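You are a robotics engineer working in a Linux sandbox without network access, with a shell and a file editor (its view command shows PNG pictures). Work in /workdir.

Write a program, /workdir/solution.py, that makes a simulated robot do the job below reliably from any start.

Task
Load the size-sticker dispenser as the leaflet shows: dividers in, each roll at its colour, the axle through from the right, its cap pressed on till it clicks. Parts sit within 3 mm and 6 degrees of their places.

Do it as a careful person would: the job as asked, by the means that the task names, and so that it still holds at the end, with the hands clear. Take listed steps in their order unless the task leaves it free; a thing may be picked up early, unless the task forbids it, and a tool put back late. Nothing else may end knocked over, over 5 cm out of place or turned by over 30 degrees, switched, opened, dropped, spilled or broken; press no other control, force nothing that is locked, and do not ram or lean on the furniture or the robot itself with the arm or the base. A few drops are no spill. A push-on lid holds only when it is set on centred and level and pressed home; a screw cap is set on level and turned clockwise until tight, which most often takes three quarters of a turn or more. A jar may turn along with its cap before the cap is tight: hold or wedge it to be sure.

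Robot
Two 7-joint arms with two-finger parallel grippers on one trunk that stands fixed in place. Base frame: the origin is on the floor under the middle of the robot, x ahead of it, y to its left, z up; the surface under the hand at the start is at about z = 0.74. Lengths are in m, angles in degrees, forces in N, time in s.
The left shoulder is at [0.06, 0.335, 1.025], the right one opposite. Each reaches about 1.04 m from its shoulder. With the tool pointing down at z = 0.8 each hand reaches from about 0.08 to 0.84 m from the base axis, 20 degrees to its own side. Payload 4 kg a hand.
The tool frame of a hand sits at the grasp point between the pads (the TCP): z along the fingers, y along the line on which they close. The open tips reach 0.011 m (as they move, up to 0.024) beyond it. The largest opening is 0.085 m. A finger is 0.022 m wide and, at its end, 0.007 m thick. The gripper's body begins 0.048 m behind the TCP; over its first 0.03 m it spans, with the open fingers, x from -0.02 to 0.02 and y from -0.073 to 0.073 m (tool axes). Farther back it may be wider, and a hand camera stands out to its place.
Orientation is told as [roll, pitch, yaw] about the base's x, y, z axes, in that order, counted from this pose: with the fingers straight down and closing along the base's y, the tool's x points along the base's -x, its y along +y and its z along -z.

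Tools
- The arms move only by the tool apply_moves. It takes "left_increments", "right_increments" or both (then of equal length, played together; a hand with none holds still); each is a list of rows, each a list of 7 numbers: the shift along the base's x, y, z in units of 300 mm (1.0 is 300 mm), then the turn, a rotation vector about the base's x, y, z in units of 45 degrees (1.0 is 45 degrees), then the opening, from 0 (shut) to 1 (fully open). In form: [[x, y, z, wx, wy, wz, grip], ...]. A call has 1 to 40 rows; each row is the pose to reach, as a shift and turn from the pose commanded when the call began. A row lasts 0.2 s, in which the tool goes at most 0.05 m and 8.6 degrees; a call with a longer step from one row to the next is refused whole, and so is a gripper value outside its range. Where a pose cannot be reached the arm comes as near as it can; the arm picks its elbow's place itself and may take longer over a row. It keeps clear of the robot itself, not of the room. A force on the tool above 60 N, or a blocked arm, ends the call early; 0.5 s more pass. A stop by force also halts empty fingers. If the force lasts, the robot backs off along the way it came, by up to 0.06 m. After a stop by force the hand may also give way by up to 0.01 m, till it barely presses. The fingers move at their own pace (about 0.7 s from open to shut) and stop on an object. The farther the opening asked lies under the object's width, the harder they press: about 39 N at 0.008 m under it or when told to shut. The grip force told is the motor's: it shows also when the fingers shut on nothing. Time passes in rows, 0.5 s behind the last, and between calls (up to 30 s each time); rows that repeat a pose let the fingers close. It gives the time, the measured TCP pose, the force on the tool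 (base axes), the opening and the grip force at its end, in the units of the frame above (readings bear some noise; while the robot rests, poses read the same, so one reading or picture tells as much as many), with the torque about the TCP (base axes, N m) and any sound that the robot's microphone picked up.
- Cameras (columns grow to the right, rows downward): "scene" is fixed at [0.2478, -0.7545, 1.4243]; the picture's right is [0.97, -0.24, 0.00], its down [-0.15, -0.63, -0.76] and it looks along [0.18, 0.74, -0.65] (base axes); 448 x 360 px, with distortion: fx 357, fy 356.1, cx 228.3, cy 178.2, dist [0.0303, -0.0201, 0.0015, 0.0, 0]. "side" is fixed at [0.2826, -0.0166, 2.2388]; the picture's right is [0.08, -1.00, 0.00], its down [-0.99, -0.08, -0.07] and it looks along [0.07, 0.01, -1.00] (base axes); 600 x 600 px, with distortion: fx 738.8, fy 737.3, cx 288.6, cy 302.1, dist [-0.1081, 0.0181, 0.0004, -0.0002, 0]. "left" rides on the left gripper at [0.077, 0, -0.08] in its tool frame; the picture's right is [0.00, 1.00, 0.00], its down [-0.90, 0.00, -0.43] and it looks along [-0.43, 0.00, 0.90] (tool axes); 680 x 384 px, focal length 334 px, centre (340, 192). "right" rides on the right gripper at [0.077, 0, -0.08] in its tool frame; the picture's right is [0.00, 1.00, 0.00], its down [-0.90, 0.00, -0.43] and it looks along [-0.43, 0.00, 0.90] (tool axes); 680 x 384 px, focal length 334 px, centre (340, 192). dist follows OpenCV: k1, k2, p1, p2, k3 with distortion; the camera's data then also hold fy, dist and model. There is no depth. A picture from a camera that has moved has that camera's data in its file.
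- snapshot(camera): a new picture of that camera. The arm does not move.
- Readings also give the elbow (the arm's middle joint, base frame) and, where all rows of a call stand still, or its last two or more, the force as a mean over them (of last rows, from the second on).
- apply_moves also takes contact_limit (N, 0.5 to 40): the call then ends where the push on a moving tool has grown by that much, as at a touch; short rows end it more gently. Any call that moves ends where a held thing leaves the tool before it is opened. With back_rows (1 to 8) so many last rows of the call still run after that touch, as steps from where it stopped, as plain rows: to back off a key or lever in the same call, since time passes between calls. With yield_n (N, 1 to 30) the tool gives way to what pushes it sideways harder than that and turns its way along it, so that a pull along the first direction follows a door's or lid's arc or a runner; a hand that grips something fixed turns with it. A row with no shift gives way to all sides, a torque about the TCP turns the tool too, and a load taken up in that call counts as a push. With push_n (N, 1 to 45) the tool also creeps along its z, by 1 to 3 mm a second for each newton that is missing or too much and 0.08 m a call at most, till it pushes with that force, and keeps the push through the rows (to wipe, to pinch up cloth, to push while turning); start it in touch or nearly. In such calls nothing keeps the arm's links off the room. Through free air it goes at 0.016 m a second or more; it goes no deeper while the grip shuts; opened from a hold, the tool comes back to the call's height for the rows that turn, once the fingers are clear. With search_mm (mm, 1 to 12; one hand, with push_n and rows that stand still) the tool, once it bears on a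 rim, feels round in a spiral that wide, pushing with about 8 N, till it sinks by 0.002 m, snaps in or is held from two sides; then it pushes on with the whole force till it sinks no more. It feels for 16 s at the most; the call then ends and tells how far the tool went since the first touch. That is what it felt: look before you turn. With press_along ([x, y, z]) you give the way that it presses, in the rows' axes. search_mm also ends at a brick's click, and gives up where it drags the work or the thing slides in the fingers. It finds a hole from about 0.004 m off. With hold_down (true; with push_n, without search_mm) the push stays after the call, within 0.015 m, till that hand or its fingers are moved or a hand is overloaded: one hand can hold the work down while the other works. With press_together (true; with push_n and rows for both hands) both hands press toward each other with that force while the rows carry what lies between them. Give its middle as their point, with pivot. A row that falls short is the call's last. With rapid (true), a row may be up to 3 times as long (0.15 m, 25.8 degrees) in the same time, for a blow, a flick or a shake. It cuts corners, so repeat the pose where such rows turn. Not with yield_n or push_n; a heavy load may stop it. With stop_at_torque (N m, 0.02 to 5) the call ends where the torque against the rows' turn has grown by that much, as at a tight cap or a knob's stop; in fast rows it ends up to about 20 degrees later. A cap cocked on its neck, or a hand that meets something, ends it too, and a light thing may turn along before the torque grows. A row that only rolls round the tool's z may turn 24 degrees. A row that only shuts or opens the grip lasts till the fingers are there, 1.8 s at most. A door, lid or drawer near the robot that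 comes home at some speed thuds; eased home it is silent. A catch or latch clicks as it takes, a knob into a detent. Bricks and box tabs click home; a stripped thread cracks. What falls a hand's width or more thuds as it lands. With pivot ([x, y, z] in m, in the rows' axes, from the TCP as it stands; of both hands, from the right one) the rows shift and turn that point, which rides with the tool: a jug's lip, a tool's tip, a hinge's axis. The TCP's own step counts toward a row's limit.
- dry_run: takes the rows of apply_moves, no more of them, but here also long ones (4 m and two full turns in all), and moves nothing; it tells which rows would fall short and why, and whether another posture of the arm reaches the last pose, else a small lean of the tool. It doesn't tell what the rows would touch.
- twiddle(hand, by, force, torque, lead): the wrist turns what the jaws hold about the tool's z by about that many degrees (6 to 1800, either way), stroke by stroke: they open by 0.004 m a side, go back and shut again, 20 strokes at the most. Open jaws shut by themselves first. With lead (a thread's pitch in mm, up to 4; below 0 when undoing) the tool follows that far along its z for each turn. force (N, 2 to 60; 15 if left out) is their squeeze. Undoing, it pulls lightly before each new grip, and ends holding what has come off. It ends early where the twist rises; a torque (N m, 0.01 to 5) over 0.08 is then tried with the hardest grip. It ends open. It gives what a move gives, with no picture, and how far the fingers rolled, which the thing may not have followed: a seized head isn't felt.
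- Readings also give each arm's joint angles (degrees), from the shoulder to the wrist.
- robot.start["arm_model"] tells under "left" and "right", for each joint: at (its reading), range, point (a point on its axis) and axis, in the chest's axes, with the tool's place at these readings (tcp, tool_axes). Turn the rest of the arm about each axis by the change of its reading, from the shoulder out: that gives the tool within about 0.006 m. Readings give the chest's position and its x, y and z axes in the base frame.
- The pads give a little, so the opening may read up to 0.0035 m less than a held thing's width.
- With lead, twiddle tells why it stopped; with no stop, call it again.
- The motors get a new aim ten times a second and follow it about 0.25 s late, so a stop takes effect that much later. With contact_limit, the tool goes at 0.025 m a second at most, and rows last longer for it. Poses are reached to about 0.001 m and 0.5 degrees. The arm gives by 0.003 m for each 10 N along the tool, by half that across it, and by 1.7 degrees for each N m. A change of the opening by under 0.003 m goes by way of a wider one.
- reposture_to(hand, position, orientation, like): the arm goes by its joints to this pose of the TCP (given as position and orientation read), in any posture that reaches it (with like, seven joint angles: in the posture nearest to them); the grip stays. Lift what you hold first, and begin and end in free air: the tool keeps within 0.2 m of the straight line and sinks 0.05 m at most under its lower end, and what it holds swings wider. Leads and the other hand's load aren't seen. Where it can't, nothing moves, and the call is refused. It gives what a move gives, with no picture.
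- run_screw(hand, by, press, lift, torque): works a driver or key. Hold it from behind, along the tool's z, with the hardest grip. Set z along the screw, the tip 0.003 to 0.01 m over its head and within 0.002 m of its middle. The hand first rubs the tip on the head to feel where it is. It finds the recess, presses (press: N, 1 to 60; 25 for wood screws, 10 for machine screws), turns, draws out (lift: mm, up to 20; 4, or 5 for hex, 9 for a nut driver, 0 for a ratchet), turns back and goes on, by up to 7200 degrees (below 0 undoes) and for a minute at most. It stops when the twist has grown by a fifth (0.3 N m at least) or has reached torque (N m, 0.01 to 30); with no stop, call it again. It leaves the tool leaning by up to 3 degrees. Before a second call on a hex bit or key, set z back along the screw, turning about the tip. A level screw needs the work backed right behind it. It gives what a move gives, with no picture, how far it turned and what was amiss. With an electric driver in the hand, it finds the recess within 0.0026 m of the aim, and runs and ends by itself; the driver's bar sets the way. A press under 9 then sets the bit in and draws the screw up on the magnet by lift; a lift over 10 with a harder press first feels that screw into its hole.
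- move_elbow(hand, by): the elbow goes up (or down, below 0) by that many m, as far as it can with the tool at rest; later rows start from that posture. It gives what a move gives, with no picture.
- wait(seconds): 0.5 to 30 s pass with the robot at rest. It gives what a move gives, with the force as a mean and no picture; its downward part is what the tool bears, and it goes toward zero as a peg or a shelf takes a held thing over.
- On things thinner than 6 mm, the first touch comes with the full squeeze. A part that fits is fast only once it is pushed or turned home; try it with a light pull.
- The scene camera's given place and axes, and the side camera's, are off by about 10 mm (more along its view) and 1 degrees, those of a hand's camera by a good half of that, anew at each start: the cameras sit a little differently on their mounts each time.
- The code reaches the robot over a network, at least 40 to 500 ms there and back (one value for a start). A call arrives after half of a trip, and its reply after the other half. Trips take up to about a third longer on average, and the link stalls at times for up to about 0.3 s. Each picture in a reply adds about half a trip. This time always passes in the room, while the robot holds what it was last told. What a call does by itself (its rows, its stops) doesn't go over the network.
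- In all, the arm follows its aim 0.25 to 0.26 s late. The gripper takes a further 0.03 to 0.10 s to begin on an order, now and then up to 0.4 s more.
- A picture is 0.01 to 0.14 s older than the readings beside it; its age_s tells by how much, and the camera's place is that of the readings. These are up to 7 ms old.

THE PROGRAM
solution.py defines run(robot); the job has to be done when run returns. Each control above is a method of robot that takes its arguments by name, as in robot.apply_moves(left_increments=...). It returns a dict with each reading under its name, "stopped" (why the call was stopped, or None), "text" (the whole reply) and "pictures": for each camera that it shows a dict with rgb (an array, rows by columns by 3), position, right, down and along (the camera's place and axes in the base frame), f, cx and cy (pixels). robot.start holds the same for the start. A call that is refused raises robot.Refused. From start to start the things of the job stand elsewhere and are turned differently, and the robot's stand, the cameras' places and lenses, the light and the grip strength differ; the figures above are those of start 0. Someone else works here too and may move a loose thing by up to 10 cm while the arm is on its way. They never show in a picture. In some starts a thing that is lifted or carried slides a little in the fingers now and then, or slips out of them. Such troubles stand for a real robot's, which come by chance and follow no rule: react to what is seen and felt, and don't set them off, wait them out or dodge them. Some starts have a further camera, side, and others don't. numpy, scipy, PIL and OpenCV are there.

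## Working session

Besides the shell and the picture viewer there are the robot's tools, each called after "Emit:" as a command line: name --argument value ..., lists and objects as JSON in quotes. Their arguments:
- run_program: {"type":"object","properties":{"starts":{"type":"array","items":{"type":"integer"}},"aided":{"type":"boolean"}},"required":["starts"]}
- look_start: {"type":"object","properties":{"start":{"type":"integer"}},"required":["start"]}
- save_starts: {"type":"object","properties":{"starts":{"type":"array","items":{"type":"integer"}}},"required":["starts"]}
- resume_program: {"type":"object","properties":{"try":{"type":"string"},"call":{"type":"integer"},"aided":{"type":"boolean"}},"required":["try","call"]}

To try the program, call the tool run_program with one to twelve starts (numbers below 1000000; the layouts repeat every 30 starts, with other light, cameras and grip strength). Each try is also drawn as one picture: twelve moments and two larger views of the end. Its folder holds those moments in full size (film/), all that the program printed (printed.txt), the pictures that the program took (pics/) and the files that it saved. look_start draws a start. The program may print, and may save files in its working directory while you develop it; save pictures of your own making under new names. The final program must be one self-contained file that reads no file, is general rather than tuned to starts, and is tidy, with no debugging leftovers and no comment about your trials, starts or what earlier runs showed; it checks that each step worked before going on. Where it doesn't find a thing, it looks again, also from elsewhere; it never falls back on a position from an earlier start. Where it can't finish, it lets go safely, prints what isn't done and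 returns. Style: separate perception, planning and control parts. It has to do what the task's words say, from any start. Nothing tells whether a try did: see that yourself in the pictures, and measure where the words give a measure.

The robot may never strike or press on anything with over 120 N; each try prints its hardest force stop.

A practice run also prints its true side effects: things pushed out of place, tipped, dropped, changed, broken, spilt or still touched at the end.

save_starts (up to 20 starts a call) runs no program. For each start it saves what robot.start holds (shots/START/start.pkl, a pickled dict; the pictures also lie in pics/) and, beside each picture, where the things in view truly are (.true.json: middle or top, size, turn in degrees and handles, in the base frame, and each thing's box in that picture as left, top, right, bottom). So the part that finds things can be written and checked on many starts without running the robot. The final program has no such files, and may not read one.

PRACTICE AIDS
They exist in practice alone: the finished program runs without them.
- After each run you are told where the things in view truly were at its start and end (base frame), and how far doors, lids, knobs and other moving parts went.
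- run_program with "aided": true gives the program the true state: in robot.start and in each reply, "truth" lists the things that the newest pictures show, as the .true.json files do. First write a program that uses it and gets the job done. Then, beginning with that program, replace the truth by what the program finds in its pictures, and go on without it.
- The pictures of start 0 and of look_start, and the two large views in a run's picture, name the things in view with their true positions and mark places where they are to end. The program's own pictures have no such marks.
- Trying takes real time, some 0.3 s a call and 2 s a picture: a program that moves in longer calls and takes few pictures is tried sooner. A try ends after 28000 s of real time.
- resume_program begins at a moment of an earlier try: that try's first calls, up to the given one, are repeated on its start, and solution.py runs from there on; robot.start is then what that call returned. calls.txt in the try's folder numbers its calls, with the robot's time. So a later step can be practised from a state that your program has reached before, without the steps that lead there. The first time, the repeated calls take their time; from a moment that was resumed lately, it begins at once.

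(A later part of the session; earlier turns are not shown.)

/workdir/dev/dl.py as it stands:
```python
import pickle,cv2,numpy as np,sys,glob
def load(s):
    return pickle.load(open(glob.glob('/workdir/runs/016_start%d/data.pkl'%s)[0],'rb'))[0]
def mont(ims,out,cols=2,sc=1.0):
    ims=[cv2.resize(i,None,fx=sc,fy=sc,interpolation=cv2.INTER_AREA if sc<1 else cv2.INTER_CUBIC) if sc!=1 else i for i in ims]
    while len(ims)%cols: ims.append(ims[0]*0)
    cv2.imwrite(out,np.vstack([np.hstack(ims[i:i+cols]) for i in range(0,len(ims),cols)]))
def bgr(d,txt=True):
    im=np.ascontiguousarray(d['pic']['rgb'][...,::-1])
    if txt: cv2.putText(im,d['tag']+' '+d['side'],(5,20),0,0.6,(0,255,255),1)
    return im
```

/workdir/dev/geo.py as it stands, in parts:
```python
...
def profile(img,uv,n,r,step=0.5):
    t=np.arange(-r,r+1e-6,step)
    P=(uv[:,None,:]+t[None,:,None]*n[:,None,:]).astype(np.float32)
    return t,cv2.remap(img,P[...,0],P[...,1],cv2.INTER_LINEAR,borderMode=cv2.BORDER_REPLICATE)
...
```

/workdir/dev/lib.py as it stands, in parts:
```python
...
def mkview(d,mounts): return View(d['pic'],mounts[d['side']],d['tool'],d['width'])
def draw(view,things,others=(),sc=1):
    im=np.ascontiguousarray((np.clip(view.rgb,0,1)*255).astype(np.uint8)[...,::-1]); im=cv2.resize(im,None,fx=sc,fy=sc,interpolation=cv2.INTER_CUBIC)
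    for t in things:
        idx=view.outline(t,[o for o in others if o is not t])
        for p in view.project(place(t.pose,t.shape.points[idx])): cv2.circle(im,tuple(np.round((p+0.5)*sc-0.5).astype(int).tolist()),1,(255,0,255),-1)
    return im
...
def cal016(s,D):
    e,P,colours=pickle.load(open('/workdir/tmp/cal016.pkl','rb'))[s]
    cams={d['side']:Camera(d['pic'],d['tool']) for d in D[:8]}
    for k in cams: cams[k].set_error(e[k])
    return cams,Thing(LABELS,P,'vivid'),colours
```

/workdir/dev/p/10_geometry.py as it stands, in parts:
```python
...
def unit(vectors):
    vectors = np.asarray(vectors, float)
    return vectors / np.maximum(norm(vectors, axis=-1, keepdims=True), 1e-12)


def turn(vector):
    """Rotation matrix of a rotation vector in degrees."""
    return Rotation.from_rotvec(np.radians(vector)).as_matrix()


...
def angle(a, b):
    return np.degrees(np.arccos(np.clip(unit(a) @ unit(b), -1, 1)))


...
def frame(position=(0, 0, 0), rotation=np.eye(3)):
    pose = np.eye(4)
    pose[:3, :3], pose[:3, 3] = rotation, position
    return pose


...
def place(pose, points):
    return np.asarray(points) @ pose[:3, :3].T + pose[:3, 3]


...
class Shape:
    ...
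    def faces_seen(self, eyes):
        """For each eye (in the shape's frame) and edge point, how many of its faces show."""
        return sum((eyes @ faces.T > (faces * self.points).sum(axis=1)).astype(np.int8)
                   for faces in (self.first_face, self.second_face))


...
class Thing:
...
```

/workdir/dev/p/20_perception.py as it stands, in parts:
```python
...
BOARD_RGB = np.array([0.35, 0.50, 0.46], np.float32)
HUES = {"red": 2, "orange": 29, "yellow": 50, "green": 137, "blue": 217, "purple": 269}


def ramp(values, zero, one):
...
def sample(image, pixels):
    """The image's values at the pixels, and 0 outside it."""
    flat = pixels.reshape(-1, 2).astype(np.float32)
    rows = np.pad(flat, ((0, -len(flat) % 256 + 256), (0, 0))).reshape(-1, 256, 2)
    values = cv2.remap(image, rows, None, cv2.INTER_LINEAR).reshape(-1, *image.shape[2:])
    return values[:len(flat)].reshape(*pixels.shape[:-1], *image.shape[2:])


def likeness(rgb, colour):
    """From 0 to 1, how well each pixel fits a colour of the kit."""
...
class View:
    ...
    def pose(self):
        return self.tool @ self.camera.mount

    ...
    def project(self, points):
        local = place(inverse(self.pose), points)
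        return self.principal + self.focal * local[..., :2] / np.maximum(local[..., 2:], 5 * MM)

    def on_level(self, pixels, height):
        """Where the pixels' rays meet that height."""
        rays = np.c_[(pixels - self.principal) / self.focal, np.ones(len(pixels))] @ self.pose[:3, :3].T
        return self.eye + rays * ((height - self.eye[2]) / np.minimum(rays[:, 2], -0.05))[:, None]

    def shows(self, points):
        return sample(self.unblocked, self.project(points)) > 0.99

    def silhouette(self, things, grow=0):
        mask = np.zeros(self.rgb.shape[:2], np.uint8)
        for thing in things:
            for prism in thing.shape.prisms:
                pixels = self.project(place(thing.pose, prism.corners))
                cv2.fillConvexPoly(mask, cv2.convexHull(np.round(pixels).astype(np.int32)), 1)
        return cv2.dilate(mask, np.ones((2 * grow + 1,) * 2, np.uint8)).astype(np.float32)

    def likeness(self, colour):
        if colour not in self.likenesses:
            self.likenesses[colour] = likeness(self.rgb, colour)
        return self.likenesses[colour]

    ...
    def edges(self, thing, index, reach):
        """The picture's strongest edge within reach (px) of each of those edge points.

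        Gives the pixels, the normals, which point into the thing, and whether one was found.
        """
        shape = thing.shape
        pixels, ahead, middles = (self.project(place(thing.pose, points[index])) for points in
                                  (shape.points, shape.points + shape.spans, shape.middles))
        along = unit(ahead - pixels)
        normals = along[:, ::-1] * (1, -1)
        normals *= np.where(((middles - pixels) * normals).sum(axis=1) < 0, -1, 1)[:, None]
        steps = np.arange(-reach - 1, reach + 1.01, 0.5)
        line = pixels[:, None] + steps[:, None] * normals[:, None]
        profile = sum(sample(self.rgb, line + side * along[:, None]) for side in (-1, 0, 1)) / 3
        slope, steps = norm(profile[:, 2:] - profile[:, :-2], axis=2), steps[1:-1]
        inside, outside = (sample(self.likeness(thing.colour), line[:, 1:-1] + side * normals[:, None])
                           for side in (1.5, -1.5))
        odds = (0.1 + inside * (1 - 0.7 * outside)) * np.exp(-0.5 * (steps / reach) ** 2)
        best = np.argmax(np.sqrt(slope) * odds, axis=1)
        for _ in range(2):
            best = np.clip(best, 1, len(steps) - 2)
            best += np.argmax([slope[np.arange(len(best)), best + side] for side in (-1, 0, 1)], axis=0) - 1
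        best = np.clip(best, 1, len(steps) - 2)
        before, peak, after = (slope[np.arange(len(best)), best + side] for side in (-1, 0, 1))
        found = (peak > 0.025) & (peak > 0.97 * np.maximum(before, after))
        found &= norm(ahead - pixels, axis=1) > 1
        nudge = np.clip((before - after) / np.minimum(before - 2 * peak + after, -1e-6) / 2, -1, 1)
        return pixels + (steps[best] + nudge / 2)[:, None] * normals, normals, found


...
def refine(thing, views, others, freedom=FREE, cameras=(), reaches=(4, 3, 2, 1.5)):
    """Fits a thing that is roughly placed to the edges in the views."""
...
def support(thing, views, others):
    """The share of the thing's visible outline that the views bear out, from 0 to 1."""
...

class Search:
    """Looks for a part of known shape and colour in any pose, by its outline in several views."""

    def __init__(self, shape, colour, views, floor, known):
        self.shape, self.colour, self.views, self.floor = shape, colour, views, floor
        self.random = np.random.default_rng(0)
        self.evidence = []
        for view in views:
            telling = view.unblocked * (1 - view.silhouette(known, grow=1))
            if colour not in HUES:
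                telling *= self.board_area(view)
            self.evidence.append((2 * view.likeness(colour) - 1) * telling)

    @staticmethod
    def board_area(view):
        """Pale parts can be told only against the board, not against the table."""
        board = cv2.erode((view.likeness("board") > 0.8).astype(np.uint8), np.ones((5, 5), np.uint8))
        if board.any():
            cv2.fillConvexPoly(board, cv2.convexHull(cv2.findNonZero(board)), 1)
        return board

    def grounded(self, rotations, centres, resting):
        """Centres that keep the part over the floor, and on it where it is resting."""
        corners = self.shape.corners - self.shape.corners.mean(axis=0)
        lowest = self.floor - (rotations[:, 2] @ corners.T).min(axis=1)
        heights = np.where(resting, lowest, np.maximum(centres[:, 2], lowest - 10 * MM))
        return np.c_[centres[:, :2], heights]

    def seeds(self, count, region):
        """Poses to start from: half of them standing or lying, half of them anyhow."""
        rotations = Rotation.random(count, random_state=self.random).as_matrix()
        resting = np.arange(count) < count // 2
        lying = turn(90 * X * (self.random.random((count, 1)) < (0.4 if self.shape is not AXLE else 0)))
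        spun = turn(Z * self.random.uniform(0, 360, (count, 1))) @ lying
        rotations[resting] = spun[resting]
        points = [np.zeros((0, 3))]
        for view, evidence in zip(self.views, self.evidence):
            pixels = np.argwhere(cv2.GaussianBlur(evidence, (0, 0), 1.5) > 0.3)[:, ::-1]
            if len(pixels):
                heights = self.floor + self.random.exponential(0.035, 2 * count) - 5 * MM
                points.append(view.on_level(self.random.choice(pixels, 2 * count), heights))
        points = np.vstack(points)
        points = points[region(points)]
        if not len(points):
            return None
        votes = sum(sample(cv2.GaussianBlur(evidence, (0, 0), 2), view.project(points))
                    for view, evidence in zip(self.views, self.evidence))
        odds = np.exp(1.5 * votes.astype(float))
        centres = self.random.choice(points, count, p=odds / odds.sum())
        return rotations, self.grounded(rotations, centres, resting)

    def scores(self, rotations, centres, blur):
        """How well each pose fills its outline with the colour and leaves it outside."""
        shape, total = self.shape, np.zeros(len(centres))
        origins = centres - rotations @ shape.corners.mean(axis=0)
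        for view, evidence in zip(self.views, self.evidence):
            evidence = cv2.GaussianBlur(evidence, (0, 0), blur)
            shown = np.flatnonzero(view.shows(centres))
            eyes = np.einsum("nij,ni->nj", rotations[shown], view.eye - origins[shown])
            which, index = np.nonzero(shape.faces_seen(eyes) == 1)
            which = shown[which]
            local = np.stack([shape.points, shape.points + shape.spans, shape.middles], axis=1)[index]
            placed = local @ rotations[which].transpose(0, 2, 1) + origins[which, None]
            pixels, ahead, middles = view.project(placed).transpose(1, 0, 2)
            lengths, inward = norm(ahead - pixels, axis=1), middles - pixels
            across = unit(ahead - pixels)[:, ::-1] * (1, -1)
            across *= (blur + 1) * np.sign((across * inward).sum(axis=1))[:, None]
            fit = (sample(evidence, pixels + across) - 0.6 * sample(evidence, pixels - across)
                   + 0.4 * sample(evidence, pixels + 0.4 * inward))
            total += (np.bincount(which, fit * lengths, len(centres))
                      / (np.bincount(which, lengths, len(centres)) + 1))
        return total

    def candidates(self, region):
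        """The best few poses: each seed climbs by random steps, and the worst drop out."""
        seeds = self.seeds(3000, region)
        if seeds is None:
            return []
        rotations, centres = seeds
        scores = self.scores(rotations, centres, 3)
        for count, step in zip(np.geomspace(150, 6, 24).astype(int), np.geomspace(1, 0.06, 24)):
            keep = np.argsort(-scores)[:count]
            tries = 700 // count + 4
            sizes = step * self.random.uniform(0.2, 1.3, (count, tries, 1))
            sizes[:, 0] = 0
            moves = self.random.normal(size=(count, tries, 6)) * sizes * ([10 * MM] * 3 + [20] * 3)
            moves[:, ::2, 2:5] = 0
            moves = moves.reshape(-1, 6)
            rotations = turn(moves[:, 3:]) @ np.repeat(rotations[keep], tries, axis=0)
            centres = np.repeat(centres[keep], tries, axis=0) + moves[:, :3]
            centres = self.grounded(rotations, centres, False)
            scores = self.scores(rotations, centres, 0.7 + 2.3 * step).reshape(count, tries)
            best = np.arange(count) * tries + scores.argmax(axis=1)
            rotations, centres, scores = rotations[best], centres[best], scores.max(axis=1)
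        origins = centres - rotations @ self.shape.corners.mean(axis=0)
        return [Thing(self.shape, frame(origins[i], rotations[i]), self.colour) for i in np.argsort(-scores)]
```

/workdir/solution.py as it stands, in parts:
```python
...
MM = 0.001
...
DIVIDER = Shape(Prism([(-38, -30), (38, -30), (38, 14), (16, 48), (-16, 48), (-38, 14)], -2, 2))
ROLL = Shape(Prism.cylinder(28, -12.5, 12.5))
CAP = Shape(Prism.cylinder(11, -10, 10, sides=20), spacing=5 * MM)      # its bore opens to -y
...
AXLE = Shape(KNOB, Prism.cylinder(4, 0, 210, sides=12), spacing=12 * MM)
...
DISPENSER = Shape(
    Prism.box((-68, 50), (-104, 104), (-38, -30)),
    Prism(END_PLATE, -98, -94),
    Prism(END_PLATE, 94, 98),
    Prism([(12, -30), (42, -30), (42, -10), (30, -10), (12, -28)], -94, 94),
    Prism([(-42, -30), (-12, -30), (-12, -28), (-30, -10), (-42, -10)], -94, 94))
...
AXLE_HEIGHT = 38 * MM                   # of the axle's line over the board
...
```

View /workdir/tmp/b.png

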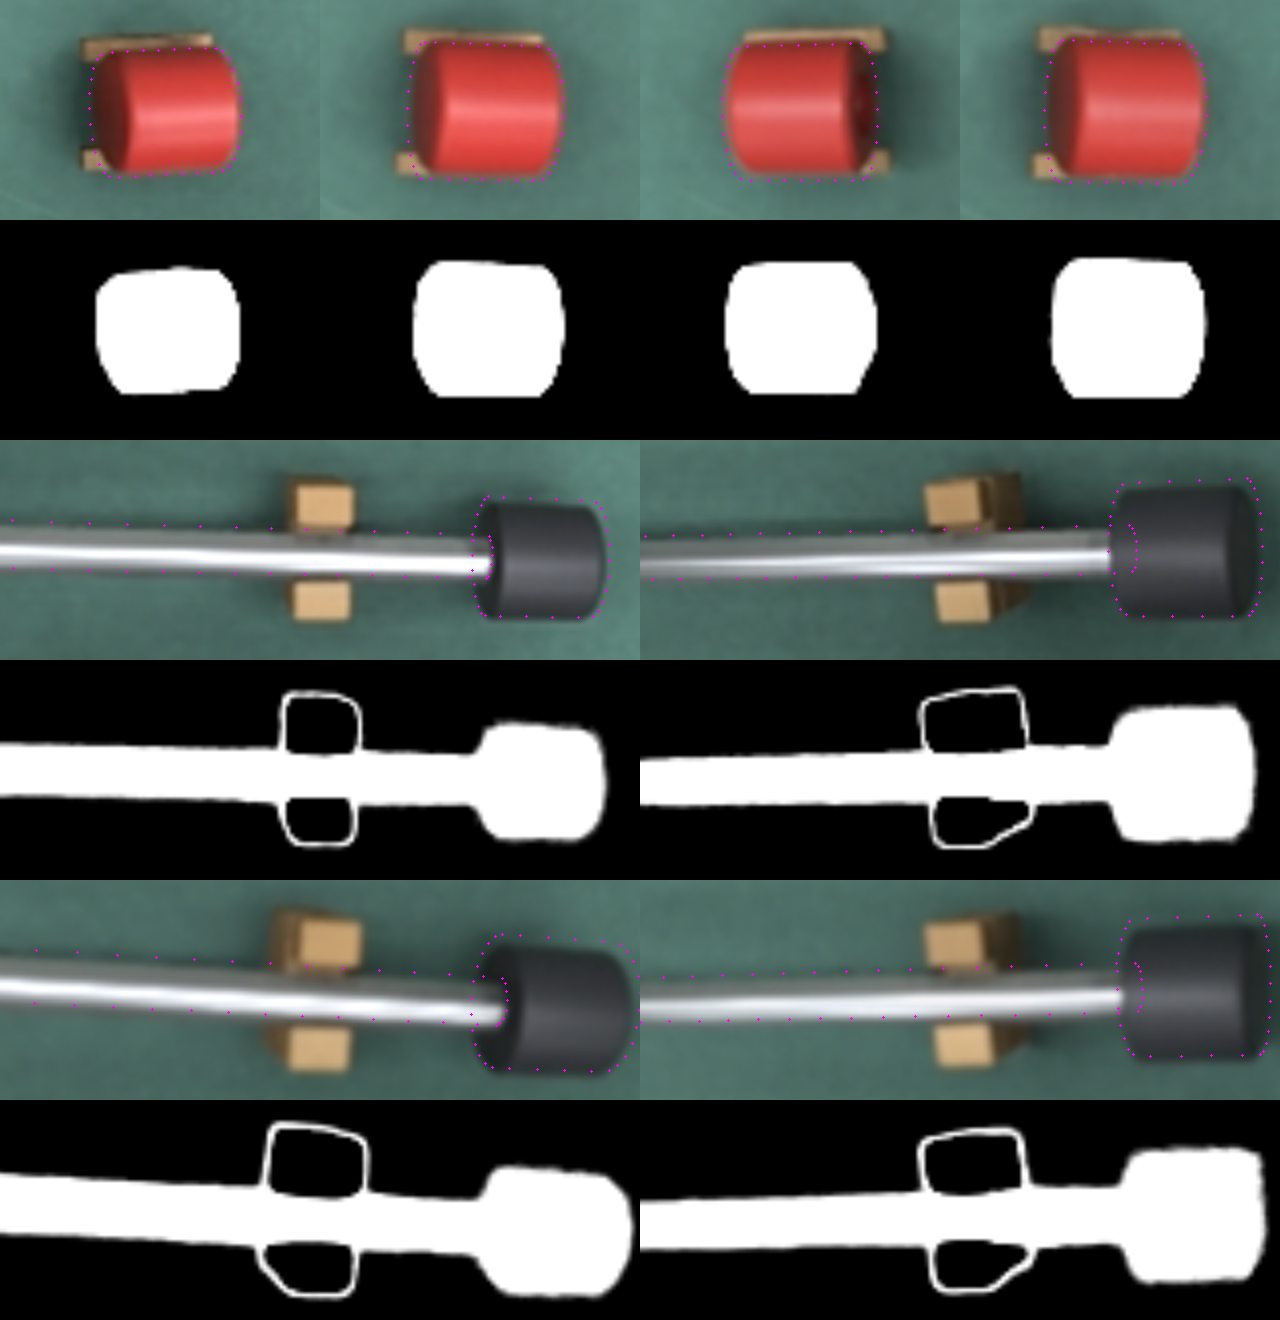

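```bash
cd /workdir/dev && python3 - <<'E'
s=open('p/20_perception.py').read()
s=s.replace('''        slope, steps = norm(''','''        profile -= SHADING.get(thing.colour, 0.4) * profile.mean(axis=2, keepdims=True)
        slope, steps = norm(''')
s=s.replace('''"purple": 269}
''','''"purple": 269}
SHADING = {"white": 0.0, "grey": 0.85}      # share of a change in brightness that is no edge
''').replace("peak > 0.025","peak > 0.015")
old=s[s.index('class Search:'):]
new='''class Search:
    """Looks for a part of known shape and colour in any pose, by its outline in several views."""

    def __init__(self, part, views, floor, others):
        self.part, self.views, self.floor = part, views, floor
        self.middle = part.shape.corners.mean(axis=0)
        self.random = np.random.default_rng(0)
        self.evidence = []
        for view in views:
            telling = view.unblocked * (1 - view.silhouette(others, grow=1))
            if part.colour not in HUES:
                telling *= self.board_area(view)
            self.evidence.append((2 * view.likeness(part.colour) - 1) * telling)

    @staticmethod
    def board_area(view):
        """Pale parts can be told only against the board, not against the table."""
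        board = cv2.erode((view.likeness("board") > 0.8).astype(np.uint8), np.ones((5, 5), np.uint8))
        if board.any():
            cv2.fillConvexPoly(board, cv2.convexHull(cv2.findNonZero(board)), 1)
        return board

    def likely_centres(self, count):
        """Points drawn where many views show the part's colour."""
        points = [np.zeros((0, 3))]
        blurred = [cv2.GaussianBlur(evidence, (0, 0), 1.5) for evidence in self.evidence]
        for view, evidence in zip(self.views, blurred):
            pixels = np.argwhere(evidence > 0.3)[:, ::-1]
            if len(pixels):
                heights = self.floor + self.random.exponential(0.035, 4 * count) - 5 * MM
                points.append(view.on_level(self.random.choice(pixels, 4 * count), heights))
        points = np.vstack(points)
        if not len(points):
            return points
        votes = sum(sample(evidence, view.project(points)) for view, evidence in zip(self.views, blurred))
        odds = np.exp(votes.astype(float))
        return self.random.choice(points, count, p=odds / odds.sum())

    def scores(self, rotations, centres, blur):
        """How well each pose fills its outline with the colour and leaves it outside."""
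        shape, total = self.part.shape, np.zeros(len(centres))
        origins = centres - rotations @ self.middle
        triples = np.stack([shape.points, shape.points + shape.spans, shape.middles], axis=1)
        for view, evidence in zip(self.views, self.evidence):
            evidence = cv2.GaussianBlur(evidence, (0, 0), blur)
            shown = np.flatnonzero(view.shows(centres))
            eyes = np.einsum("nij,ni->nj", rotations[shown], view.eye - origins[shown])
            which, index = np.nonzero(shape.faces_seen(eyes) == 1)
            which = shown[which]
            placed = triples[index] @ rotations[which].transpose(0, 2, 1) + origins[which, None]
            pixels, ahead, middles = view.project(placed).transpose(1, 0, 2)
            lengths, inward = norm(ahead - pixels, axis=1), middles - pixels
            across = unit(ahead - pixels)[:, ::-1] * (1, -1)
            across *= (blur + 1) * np.sign((across * inward).sum(axis=1))[:, None]
            fit = (sample(evidence, pixels + across) - 0.6 * sample(evidence, pixels - across)
                   + 0.4 * sample(evidence, pixels + 0.4 * inward))
            total += (np.bincount(which, fit * lengths, len(centres))
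                      / (np.bincount(which, lengths, len(centres)) + 1))
        return total

    def climb(self, rotations, centres, resting, effort):
        """The best poses after random steps from these, in which the worst drop out."""
        def scored(rotations, centres, blur):
            corners = self.part.shape.corners - self.middle
            lowest = self.floor - (rotations[:, 2] @ corners.T).min(axis=1)
            centres[:, 2] = lowest if resting else np.maximum(centres[:, 2], lowest - 10 * MM)
            return self.scores(rotations, centres, blur)

        scores = scored(rotations, centres, 3)
        spread = np.array([10 * MM] * 3 + [0 if resting else 20] * 2 + [20])
        for count, step in zip(np.geomspace(5 * effort, 3, effort).astype(int), np.geomspace(1, 0.06, effort)):
            keep, tries = np.argsort(-scores)[:count], 25 * effort // count + 1
            sizes = step * self.random.uniform(0.2, 1.3, (count, tries, 1)) * (np.arange(tries) > 0)[:, None]
            moves = (self.random.normal(size=(count, tries, 6)) * sizes * spread).reshape(-1, 6)
            rotations = turn(moves[:, 3:]) @ np.repeat(rotations[keep], tries, axis=0)
            centres = np.repeat(centres[keep], tries, axis=0) + moves[:, :3]
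            scores = scored(rotations, centres, 0.7 + 2.3 * step).reshape(count, tries)
            best = np.arange(count) * tries + scores.argmax(axis=1)
            rotations, centres, scores = rotations[best], centres[best], scores.max(axis=1)
        return [self.part.at(frame(centre - rotation @ self.middle, rotation))
                for rotation, centre in zip(rotations, centres)]

    def resting(self, tipped):
        """Candidates that rest on the board, as in the dispenser or tipped onto a face."""
        centres = self.likely_centres(1000)
        if not len(centres):
            return []
        rotations = turn(Z * self.random.uniform(0, 360, (len(centres), 1))) @ turn(90 * tipped * X)
        return self.climb(rotations, centres, resting=True, effort=12)

    def tumbled(self):
        """Candidates that lean on something or lie on top of it."""
        centres = self.likely_centres(4000)
        if not len(centres):
            return []
        rotations = Rotation.random(len(centres), random_state=self.random).as_matrix()
        return self.climb(rotations, centres, resting=False, effort=26)


SURE, DOUBTFUL = 0.6, 0.4               # support with which a fit is taken at once, or at all


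def locate(part, views, floor, parts, fixtures):
    """The part as the views show it and that fit's support; a pose it has is tried first."""
    others = parts + fixtures
    search = functools.cache(lambda: Search(part, views, floor, parts))
    stages = [lambda: [] if part.pose is None else [part],
              lambda: search().resting(False) + ([] if part.shape is AXLE else search().resting(True)),
              lambda: search().tumbled()]
    best, best_support = None, DOUBTFUL
    for stage in stages:
        fits = [refine(candidate, views, others) for candidate in stage()]
        for fit in fits:
            value = support(fit, views, others)
            if value > best_support:
                best, best_support = fit, value
        if best_support > SURE:
            break
    return best, best_support


'''
s=s.replace(old,new)
open('p/20_perception.py','w').write(s)
E
cat > t_d.py <<'E'
from lib import *
ims=[]
for s in map(int,sys.argv[2:]):
    D=load(s); cams,L,colours=cal016(s,D); B=D[0]['B']; floor=L.pose[2,3]-AXLE_HEIGHT; disp=Thing(DISPENSER,L.pose)
    tags=list(dict.fromkeys(d['tag'] for d in D if d['tag'].startswith(sys.argv[1])))
    for tag in tags:
        ds=[d for d in D if d['tag']==tag]; vs=[mkview(d,cams) for d in ds]; n=tag.split()[1]
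        part=Thing(DIVIDER,None,'white') if n.startswith('div') else Thing(CAP,None,'red') if n=='cap' else Thing(AXLE,None,'grey') if n=='axle' else Thing(ROLL,None,n)
        tn='divider' if n.startswith('div') else 'end cap' if n=='cap' else 'axle' if n=='axle' else n+' st'
        tr=[t for d in ds for t in d['truth'] if tn in t['name']]
        if not tr: continue
        aim=vs[1].on_level(np.array([[340,152.]]),floor+0.02)[0]
        t0=min(tr,key=lambda t:norm(t['centre']-aim))
        known={tuple(t['centre']):Thing(DIVIDER,frame(np.array(t['centre'])-0.009*Z)) for d in ds for t in d['truth'] if t['name']=='divider' and t['tilt']<2 and abs(abs(t['yaw'])-90)<2 and t['centre']!=t0['centre']}
        known=list(known.values()); t=time.time()
        S=Search(part,vs,floor,known); out=[]
        for nm,c in (('up',S.resting(False)),('flat',S.resting(True) if n!='axle' else []),('any',S.tumbled())):
            if not c: continue
            f=[refine(x,vs,known+[disp]) for x in c]; su=[support(x,vs,known+[disp]) for x in f]; b=f[int(np.argmax(su))]
            cen=place(b.pose,(b.shape.corners.max(0)+b.shape.corners.min(0))/2)
            out.append((max(su),nm,b,'%s %.2f e%s tilt %.1f'%(nm,max(su),((cen-t0['centre'])*1000).round(1),angle(b.pose[:3,2] if n.startswith('div') else b.pose[:3,1],Z))))
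        print(s,tag,'true tilt',t0['tilt'],'|',' | '.join(o[3] for o in out),'%.1fs'%(time.time()-t),flush=True)
        b=max(out,key=lambda o:o[0])[2]; im=draw(vs[0],[b],known+[disp])[:300,170:510].copy(); cv2.putText(im,'%d %s'%(s,n),(5,15),0,0.5,(0,255,255),1); ims.append(im)
mont(ims,'../tmp/d%s.png'%sys.argv[2],5,1)
E
(python3 t_d.py drop 72 115 202 > ../tmp/o1.txt & python3 t_d.py drop 309 90 104 66 > ../tmp/o2.txt; wait); cat ../tmp/o1.txt ../tmp/o2.txt
```

```text
72 drop div1 true tilt 58 | up 0.21 e[ 0.7  0.  16.3] tilt 1.6 | flat 0.79 e[ 1.  -0.8 -0.7] tilt 60.7 | any 0.76 e[ 0.7 -0.5  0.3] tilt 59.3 3.7s
72 drop div4 true tilt 90 | up 0.14 e[-11.2  -3.3  15.8] tilt 2.5 | flat 0.33 e[  0.5   3.9 -26.5] tilt 92.9 | any 0.90 e[-0.5 -0.5 -0. ] tilt 89.4 3.4s
72 drop red true tilt 90 | up 0.85 e[ 0.2 -0.3  0.3] tilt 90.0 | flat 0.13 e[  6.4  -0.7 -16.9] tilt 7.8 | any 0.85 e[ 0.1 -0.2  0.2] tilt 89.9 3.5s
72 drop green true tilt 90 | up 0.43 e[ 0.7 -2.7 -9.1] tilt 88.5 | flat 0.26 e[ -0.3  -6.8 -22.7] tilt 23.7 | any 0.71 e[ 0.1 -0.2  1.4] tilt 89.8 4.9s
72 drop orange true tilt 93 | up 0.77 e[-0.4  0.3  0.4] tilt 86.7 | flat 0.19 e[-0.3  4.9 -6.4] tilt 5.1 | any 0.77 e[-0.4  0.3  0.4] tilt 86.7 5.9s
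72 drop axle true tilt 92 | up 0.66 e[-0.1  0.4 -1.5] tilt 92.3 | any 0.66 e[-0.1  0.4 -1.5] tilt 92.3 11.0s
72 drop cap true tilt 90 | up 0.71 e[-0.2 -0.7 -0.2] tilt 95.3 | flat 0.30 e[ 0.7 -0.9 -2.9] tilt 6.4 | any 0.72 e[-0.2 -0.7 -0.1] tilt 95.2 4.0s
115 drop div2 true tilt 14 | up 0.30 e[  6.   -2.3 -17.1] tilt 3.8 | flat 0.12 e[ 99.3 369.5 -56. ] tilt 90.4 | any 0.35 e[  8.3  -0.1 -15.6] tilt 138.6 3.0s
115 drop red true tilt 90 | up 0.42 e[  1.3   1.2 -14. ] tilt 87.8 | flat 0.13 e[  1.7   1.3 -23.7] tilt 14.0 | any 0.84 e[ 0.1  0.7 -0.9] tilt 90.1 3.9s
115 drop green true tilt 120 | up 0.16 e[11.7  0.6  5.9] tilt 89.3 | flat 0.30 e[-3.1  0.4 -6.8] tilt 2.5 | any 0.85 e[ 0.2  0.2 -0.9] tilt 59.7 4.1s
115 drop blue true tilt 16 | up 0.21 e[ 0.8 -0.8 19. ] tilt 86.3 | flat 0.80 e[ 0.5  0.6 -0.3] tilt 15.5 | any 0.87 e[0.3 0.5 0.4] tilt 162.2 4.4s
202 drop div2 true tilt 0 | up 0.73 e[0.3 0.4 0.4] tilt 0.1 | flat 0.12 e[ -39.2 -337.1  -36.6] tilt 79.8 | any 0.73 e[0.3 0.4 0.4] tilt 0.1 3.0s
202 drop div4 true tilt 86 | up 0.26 e[-56.8 -46.4  36. ] tilt 5.7 | flat 0.85 e[-0.   0.   0.4] tilt 85.0 | any 0.84 e[-0.  -0.   0.4] tilt 84.9 3.4s
202 drop red true tilt 90 | up 0.88 e[ 0.4 -0.1  0.6] tilt 90.2 | flat 0.24 e[  0.2   2.7 -17.6] tilt 4.2 | any 0.88 e[ 0.3 -0.1  0.6] tilt 89.8 3.0s
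202 drop purple true tilt 95 | up 0.81 e[0.1 0.3 0.6] tilt 95.3 | flat 0.19 e[ 1.5 -3.6 -6.8] tilt 9.0 | any 0.81 e[0.1 0.3 0.7] tilt 84.7 4.0s
202 drop cap true tilt 90 | up 0.70 e[ 0.4 -0.6  0.3] tilt 91.6 | flat 0.55 e[ 0.1 -0.1 -1.5] tilt 7.0 | any 0.70 e[ 0.3 -0.6  0.3] tilt 91.6 3.1s
309 drop div1 true tilt 90 | up 0.13 e[-11.5   2.6  14.3] tilt 3.1 | flat 0.86 e[0.1 0.3 0.2] tilt 89.8 | any 0.86 e[0.1 0.3 0.2] tilt 89.8 4.2s
309 drop red true tilt 90 | up 0.88 e[-0.3  0.5  0.9] tilt 90.4 | flat 0.20 e[ -1.    0.7 -16.5] tilt 3.9 | any 0.86 e[-0.3  0.5  0.9] tilt 90.4 3.0s
309 drop green true tilt 30 | up 0.11 e[ -9.1  -2.4 -62.8] tilt 82.4 | flat 0.13 e[  2.7  13.7 -73.1] tilt 17.2 | any 0.45 e[-0.5  0.5 -2.5] tilt 140.3 4.2s
309 drop axle true tilt 92 | up 0.47 e[0.2 0.4 2.6] tilt 90.2 | any 0.36 e[0.4 2.8 3.8] tilt 96.3 12.1s
90 drop div1 true tilt 90 | up 0.11 e[ 9.8  2.6 16.1] tilt 3.6 | flat 0.49 e[ 2.8 -0.6 -6.6] tilt 87.1 | any 0.89 e[ 0.2 -0.5 -0.1] tilt 89.8 5.7s
90 drop div2 true tilt 90 | up 0.14 e[-12.    2.1  16.4] tilt 4.3 | flat 0.91 e[ 0.1 -0.2 -0. ] tilt 89.8 | any 0.91 e[ 0.1 -0.2 -0. ] tilt 89.8 5.3s
90 drop div3 true tilt 39 | up 0.31 e[ 1.3 -4.4  5.1] tilt 1.7 | flat 0.30 e[-27.5 -35.8 -25.6] tilt 101.1 | any 0.90 e[ 0.5 -0.1 -0.2] tilt 38.4 4.6s
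90 drop yellow true tilt 90 | up 0.92 e[0.  0.1 1. ] tilt 90.1 | flat 0.23 e[ 1.3 -2.1 -1.5] tilt 4.5 | any 0.92 e[-0.   0.1  1. ] tilt 90.1 3.5s
90 drop axle true tilt 92 | up 0.47 e[ 0.1 -3.5 -0. ] tilt 92.1 | any 0.56 e[ 0.1  0.4 -0.5] tilt 91.8 9.2s
104 drop div3 true tilt 13 | up 0.25 e[-0.3  3.8  2.2] tilt 1.4 | flat 0.35 e[  0.6 -28.3 -30.8] tilt 76.3 | any 0.73 e[-0.6 -0.   1.2] tilt 12.7 4.1s
104 drop yellow true tilt 90 | up 0.80 e[-0.   0.3 -0.1] tilt 89.9 | flat 0.23 e[ -0.5  -0.8 -19.8] tilt 22.1 | any 0.80 e[-0.   0.3 -0.1] tilt 89.9 3.9s
104 drop green true tilt 175 | up 0.21 e[ 1.2 -0.7 12.6] tilt 92.4 | flat 0.89 e[ 0.2 -0.2 -0.2] tilt 4.7 | any 0.89 e[ 0.2 -0.2 -0.2] tilt 175.3 3.8s
66 drop div3 true tilt 8 | up 0.28 e[-0.1  4.8 -7.6] tilt 1.6 | flat 0.14 e[ -1.  -17.3 -36.6] tilt 89.9 | any 0.83 e[ 0.1  0.1 -0.2] tilt 8.2 3.4s
66 drop green true tilt 90 | up 0.80 e[-0.5  0.1  0.9] tilt 89.4 | flat 0.19 e[ 1.2  2.6 -7.5] tilt 26.8 | any 0.79 e[-0.5  0.1  0.9] tilt 89.4 2.8s
66 drop purple true tilt 90 | up 0.84 e[0.4 0.3 0.8] tilt 90.0 | flat 0.18 e[  5.9  -0.2 -22.7] tilt 6.7 | any 0.85 e[0.5 0.3 0.8] tilt 90.0 2.7s
```

View /workdir/tmp/d72.png

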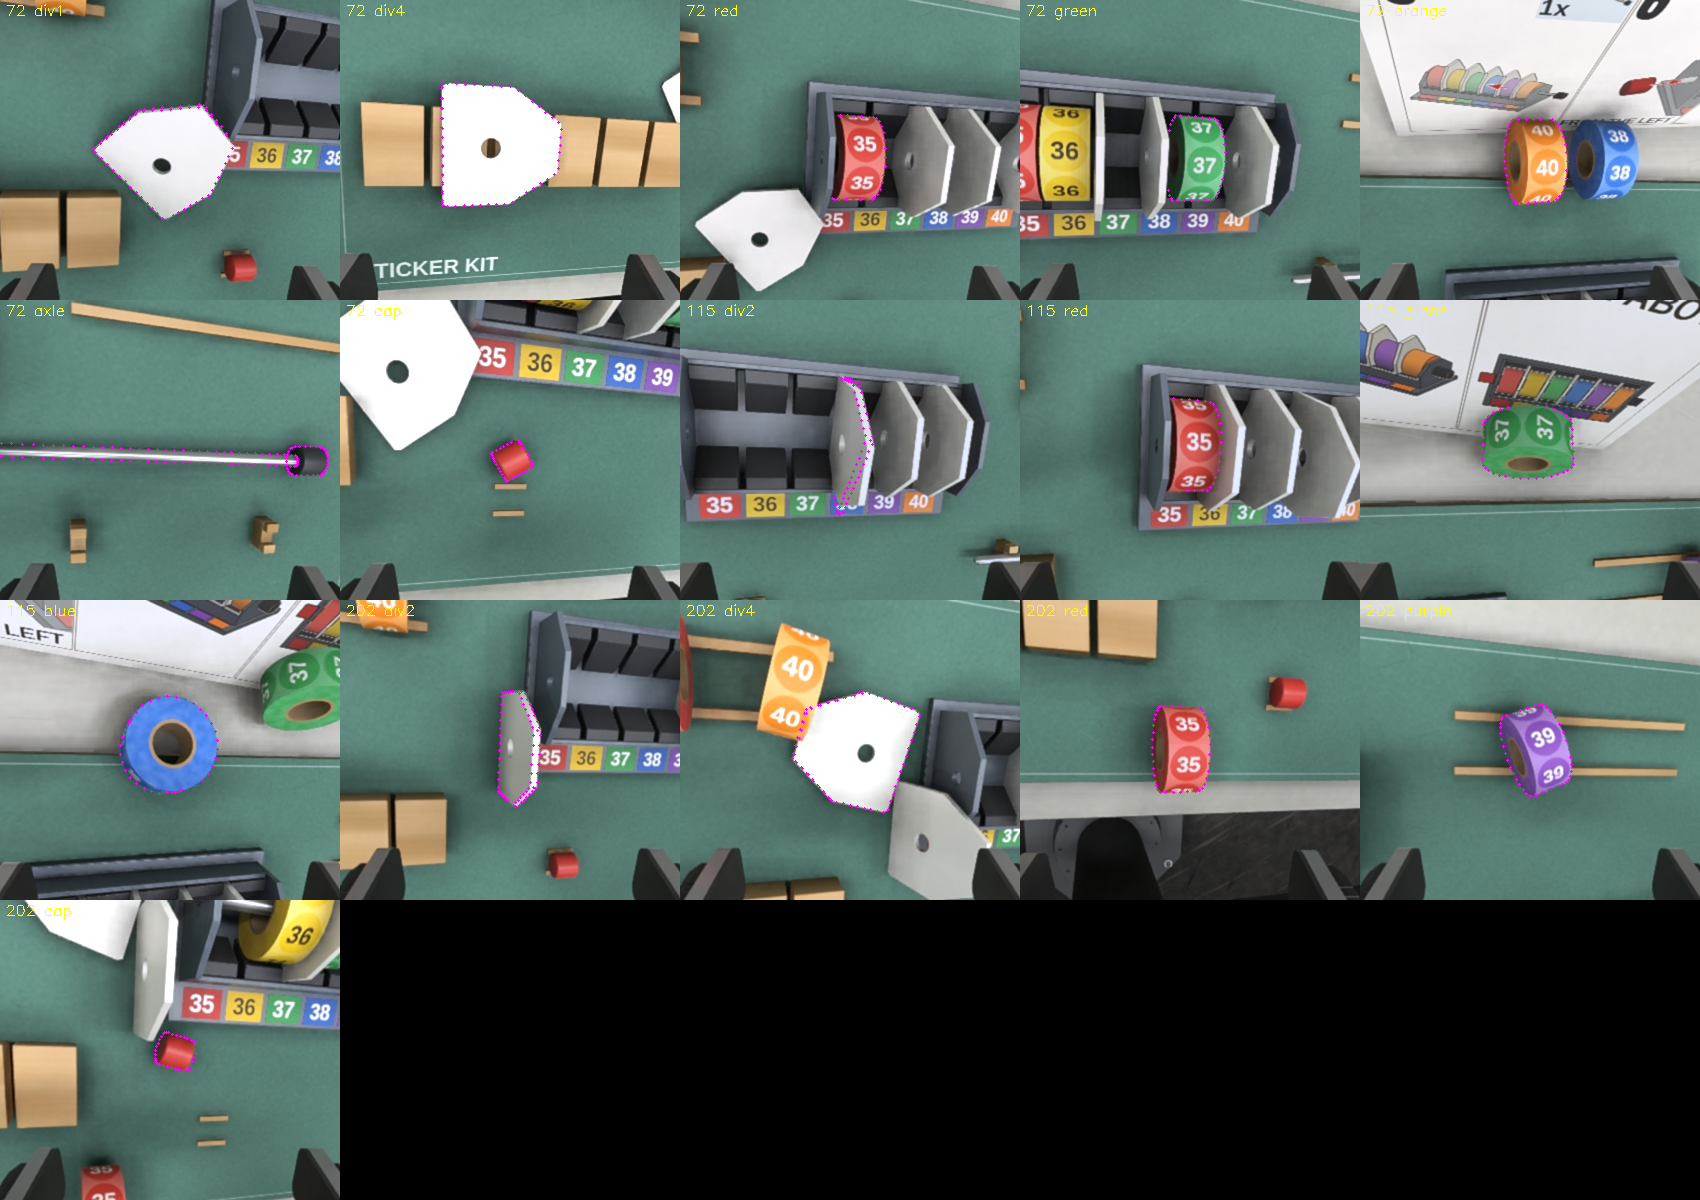

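```bash
cd /workdir/dev && cat > t.py <<'E'
from lib import *
ims=[]
for s,tag in ((115,'drop div2'),(72,'drop green')):
    D=load(s); cams,L,colours=cal016(s,D); B=D[0]['B']
    ds=[d for d in D if d['tag']==tag]; vs=[mkview(d,cams) for d in ds]
    print([t for t in ds[0]['truth'] if t['name']=='divider'],B)
    ims+=[draw(v,[])[:300,120:560] for v in vs]
    ims+=[cv2.cvtColor((v.likeness('white')*255).astype(np.uint8),cv2.COLOR_GRAY2BGR)[:300,120:560] for v in vs]
mont(ims,'../tmp/a.png',3,1.2)
E
python3 t.py
```

```text
[{'name': 'divider', 'centre': [0.38, 0.2, 0.788], 'size': [0.004, 0.076, 0.078], 'yaw': -90.0, 'tilt': 0, 'foot_top_z': [0.749, 0.827]}, {'name': 'divider', 'centre': [0.38, 0.16, 0.788], 'size': [0.004, 0.076, 0.078], 'yaw': -90.0, 'tilt': 0, 'foot_top_z': [0.749, 0.827]}, {'name': 'divider', 'centre': [0.484, -0.16, 0.804], 'size': [0.004, 0.076, 0.078], 'yaw': -90.0, 'tilt': 14, 'foot_top_z': [0.757, 0.851]}, {'name': 'divider', 'centre': [0.49, -0.192, 0.796], 'size': [0.004, 0.076, 0.078], 'yaw': -90.0, 'tilt': 0, 'foot_top_z': [0.757, 0.835]}, {'name': 'divider', 'centre': [0.49, -0.224, 0.796], 'size': [0.004, 0.076, 0.078], 'yaw': -90.0, 'tilt': 0, 'foot_top_z': [0.757, 0.835]}] [ 0.44 -0.16  0.75]
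[{'name': 'divider', 'centre': [0.332, 0.053, 0.773], 'size': [0.004, 0.076, 0.078], 'yaw': -136.0, 'tilt': 90, 'foot_top_z': [0.771, 0.775]}, {'name': 'divider', 'centre': [0.44, -0.228, 0.796], 'size': [0.004, 0.076, 0.078], 'yaw': -90.0, 'tilt': 0, 'foot_top_z': [0.757, 0.835]}, {'name': 'divider', 'centre': [0.44, -0.26, 0.796], 'size': [0.004, 0.076, 0.078], 'yaw': -90.0, 'tilt': 0, 'foot_top_z': [0.757, 0.835]}, {'name': 'divider', 'centre': [0.376, -0.13, 0.758], 'size': [0.004, 0.076, 0.078], 'yaw': -53.0, 'tilt': 80, 'foot_top_z': [0.749, 0.767]}, {'name': 'divider', 'centre': [0.44, -0.324, 0.796], 'size': [0.004, 0.076, 0.078], 'yaw': -90.0, 'tilt': 0, 'foot_top_z': [0.757, 0.835]}] [ 0.39 -0.26  0.75]
```

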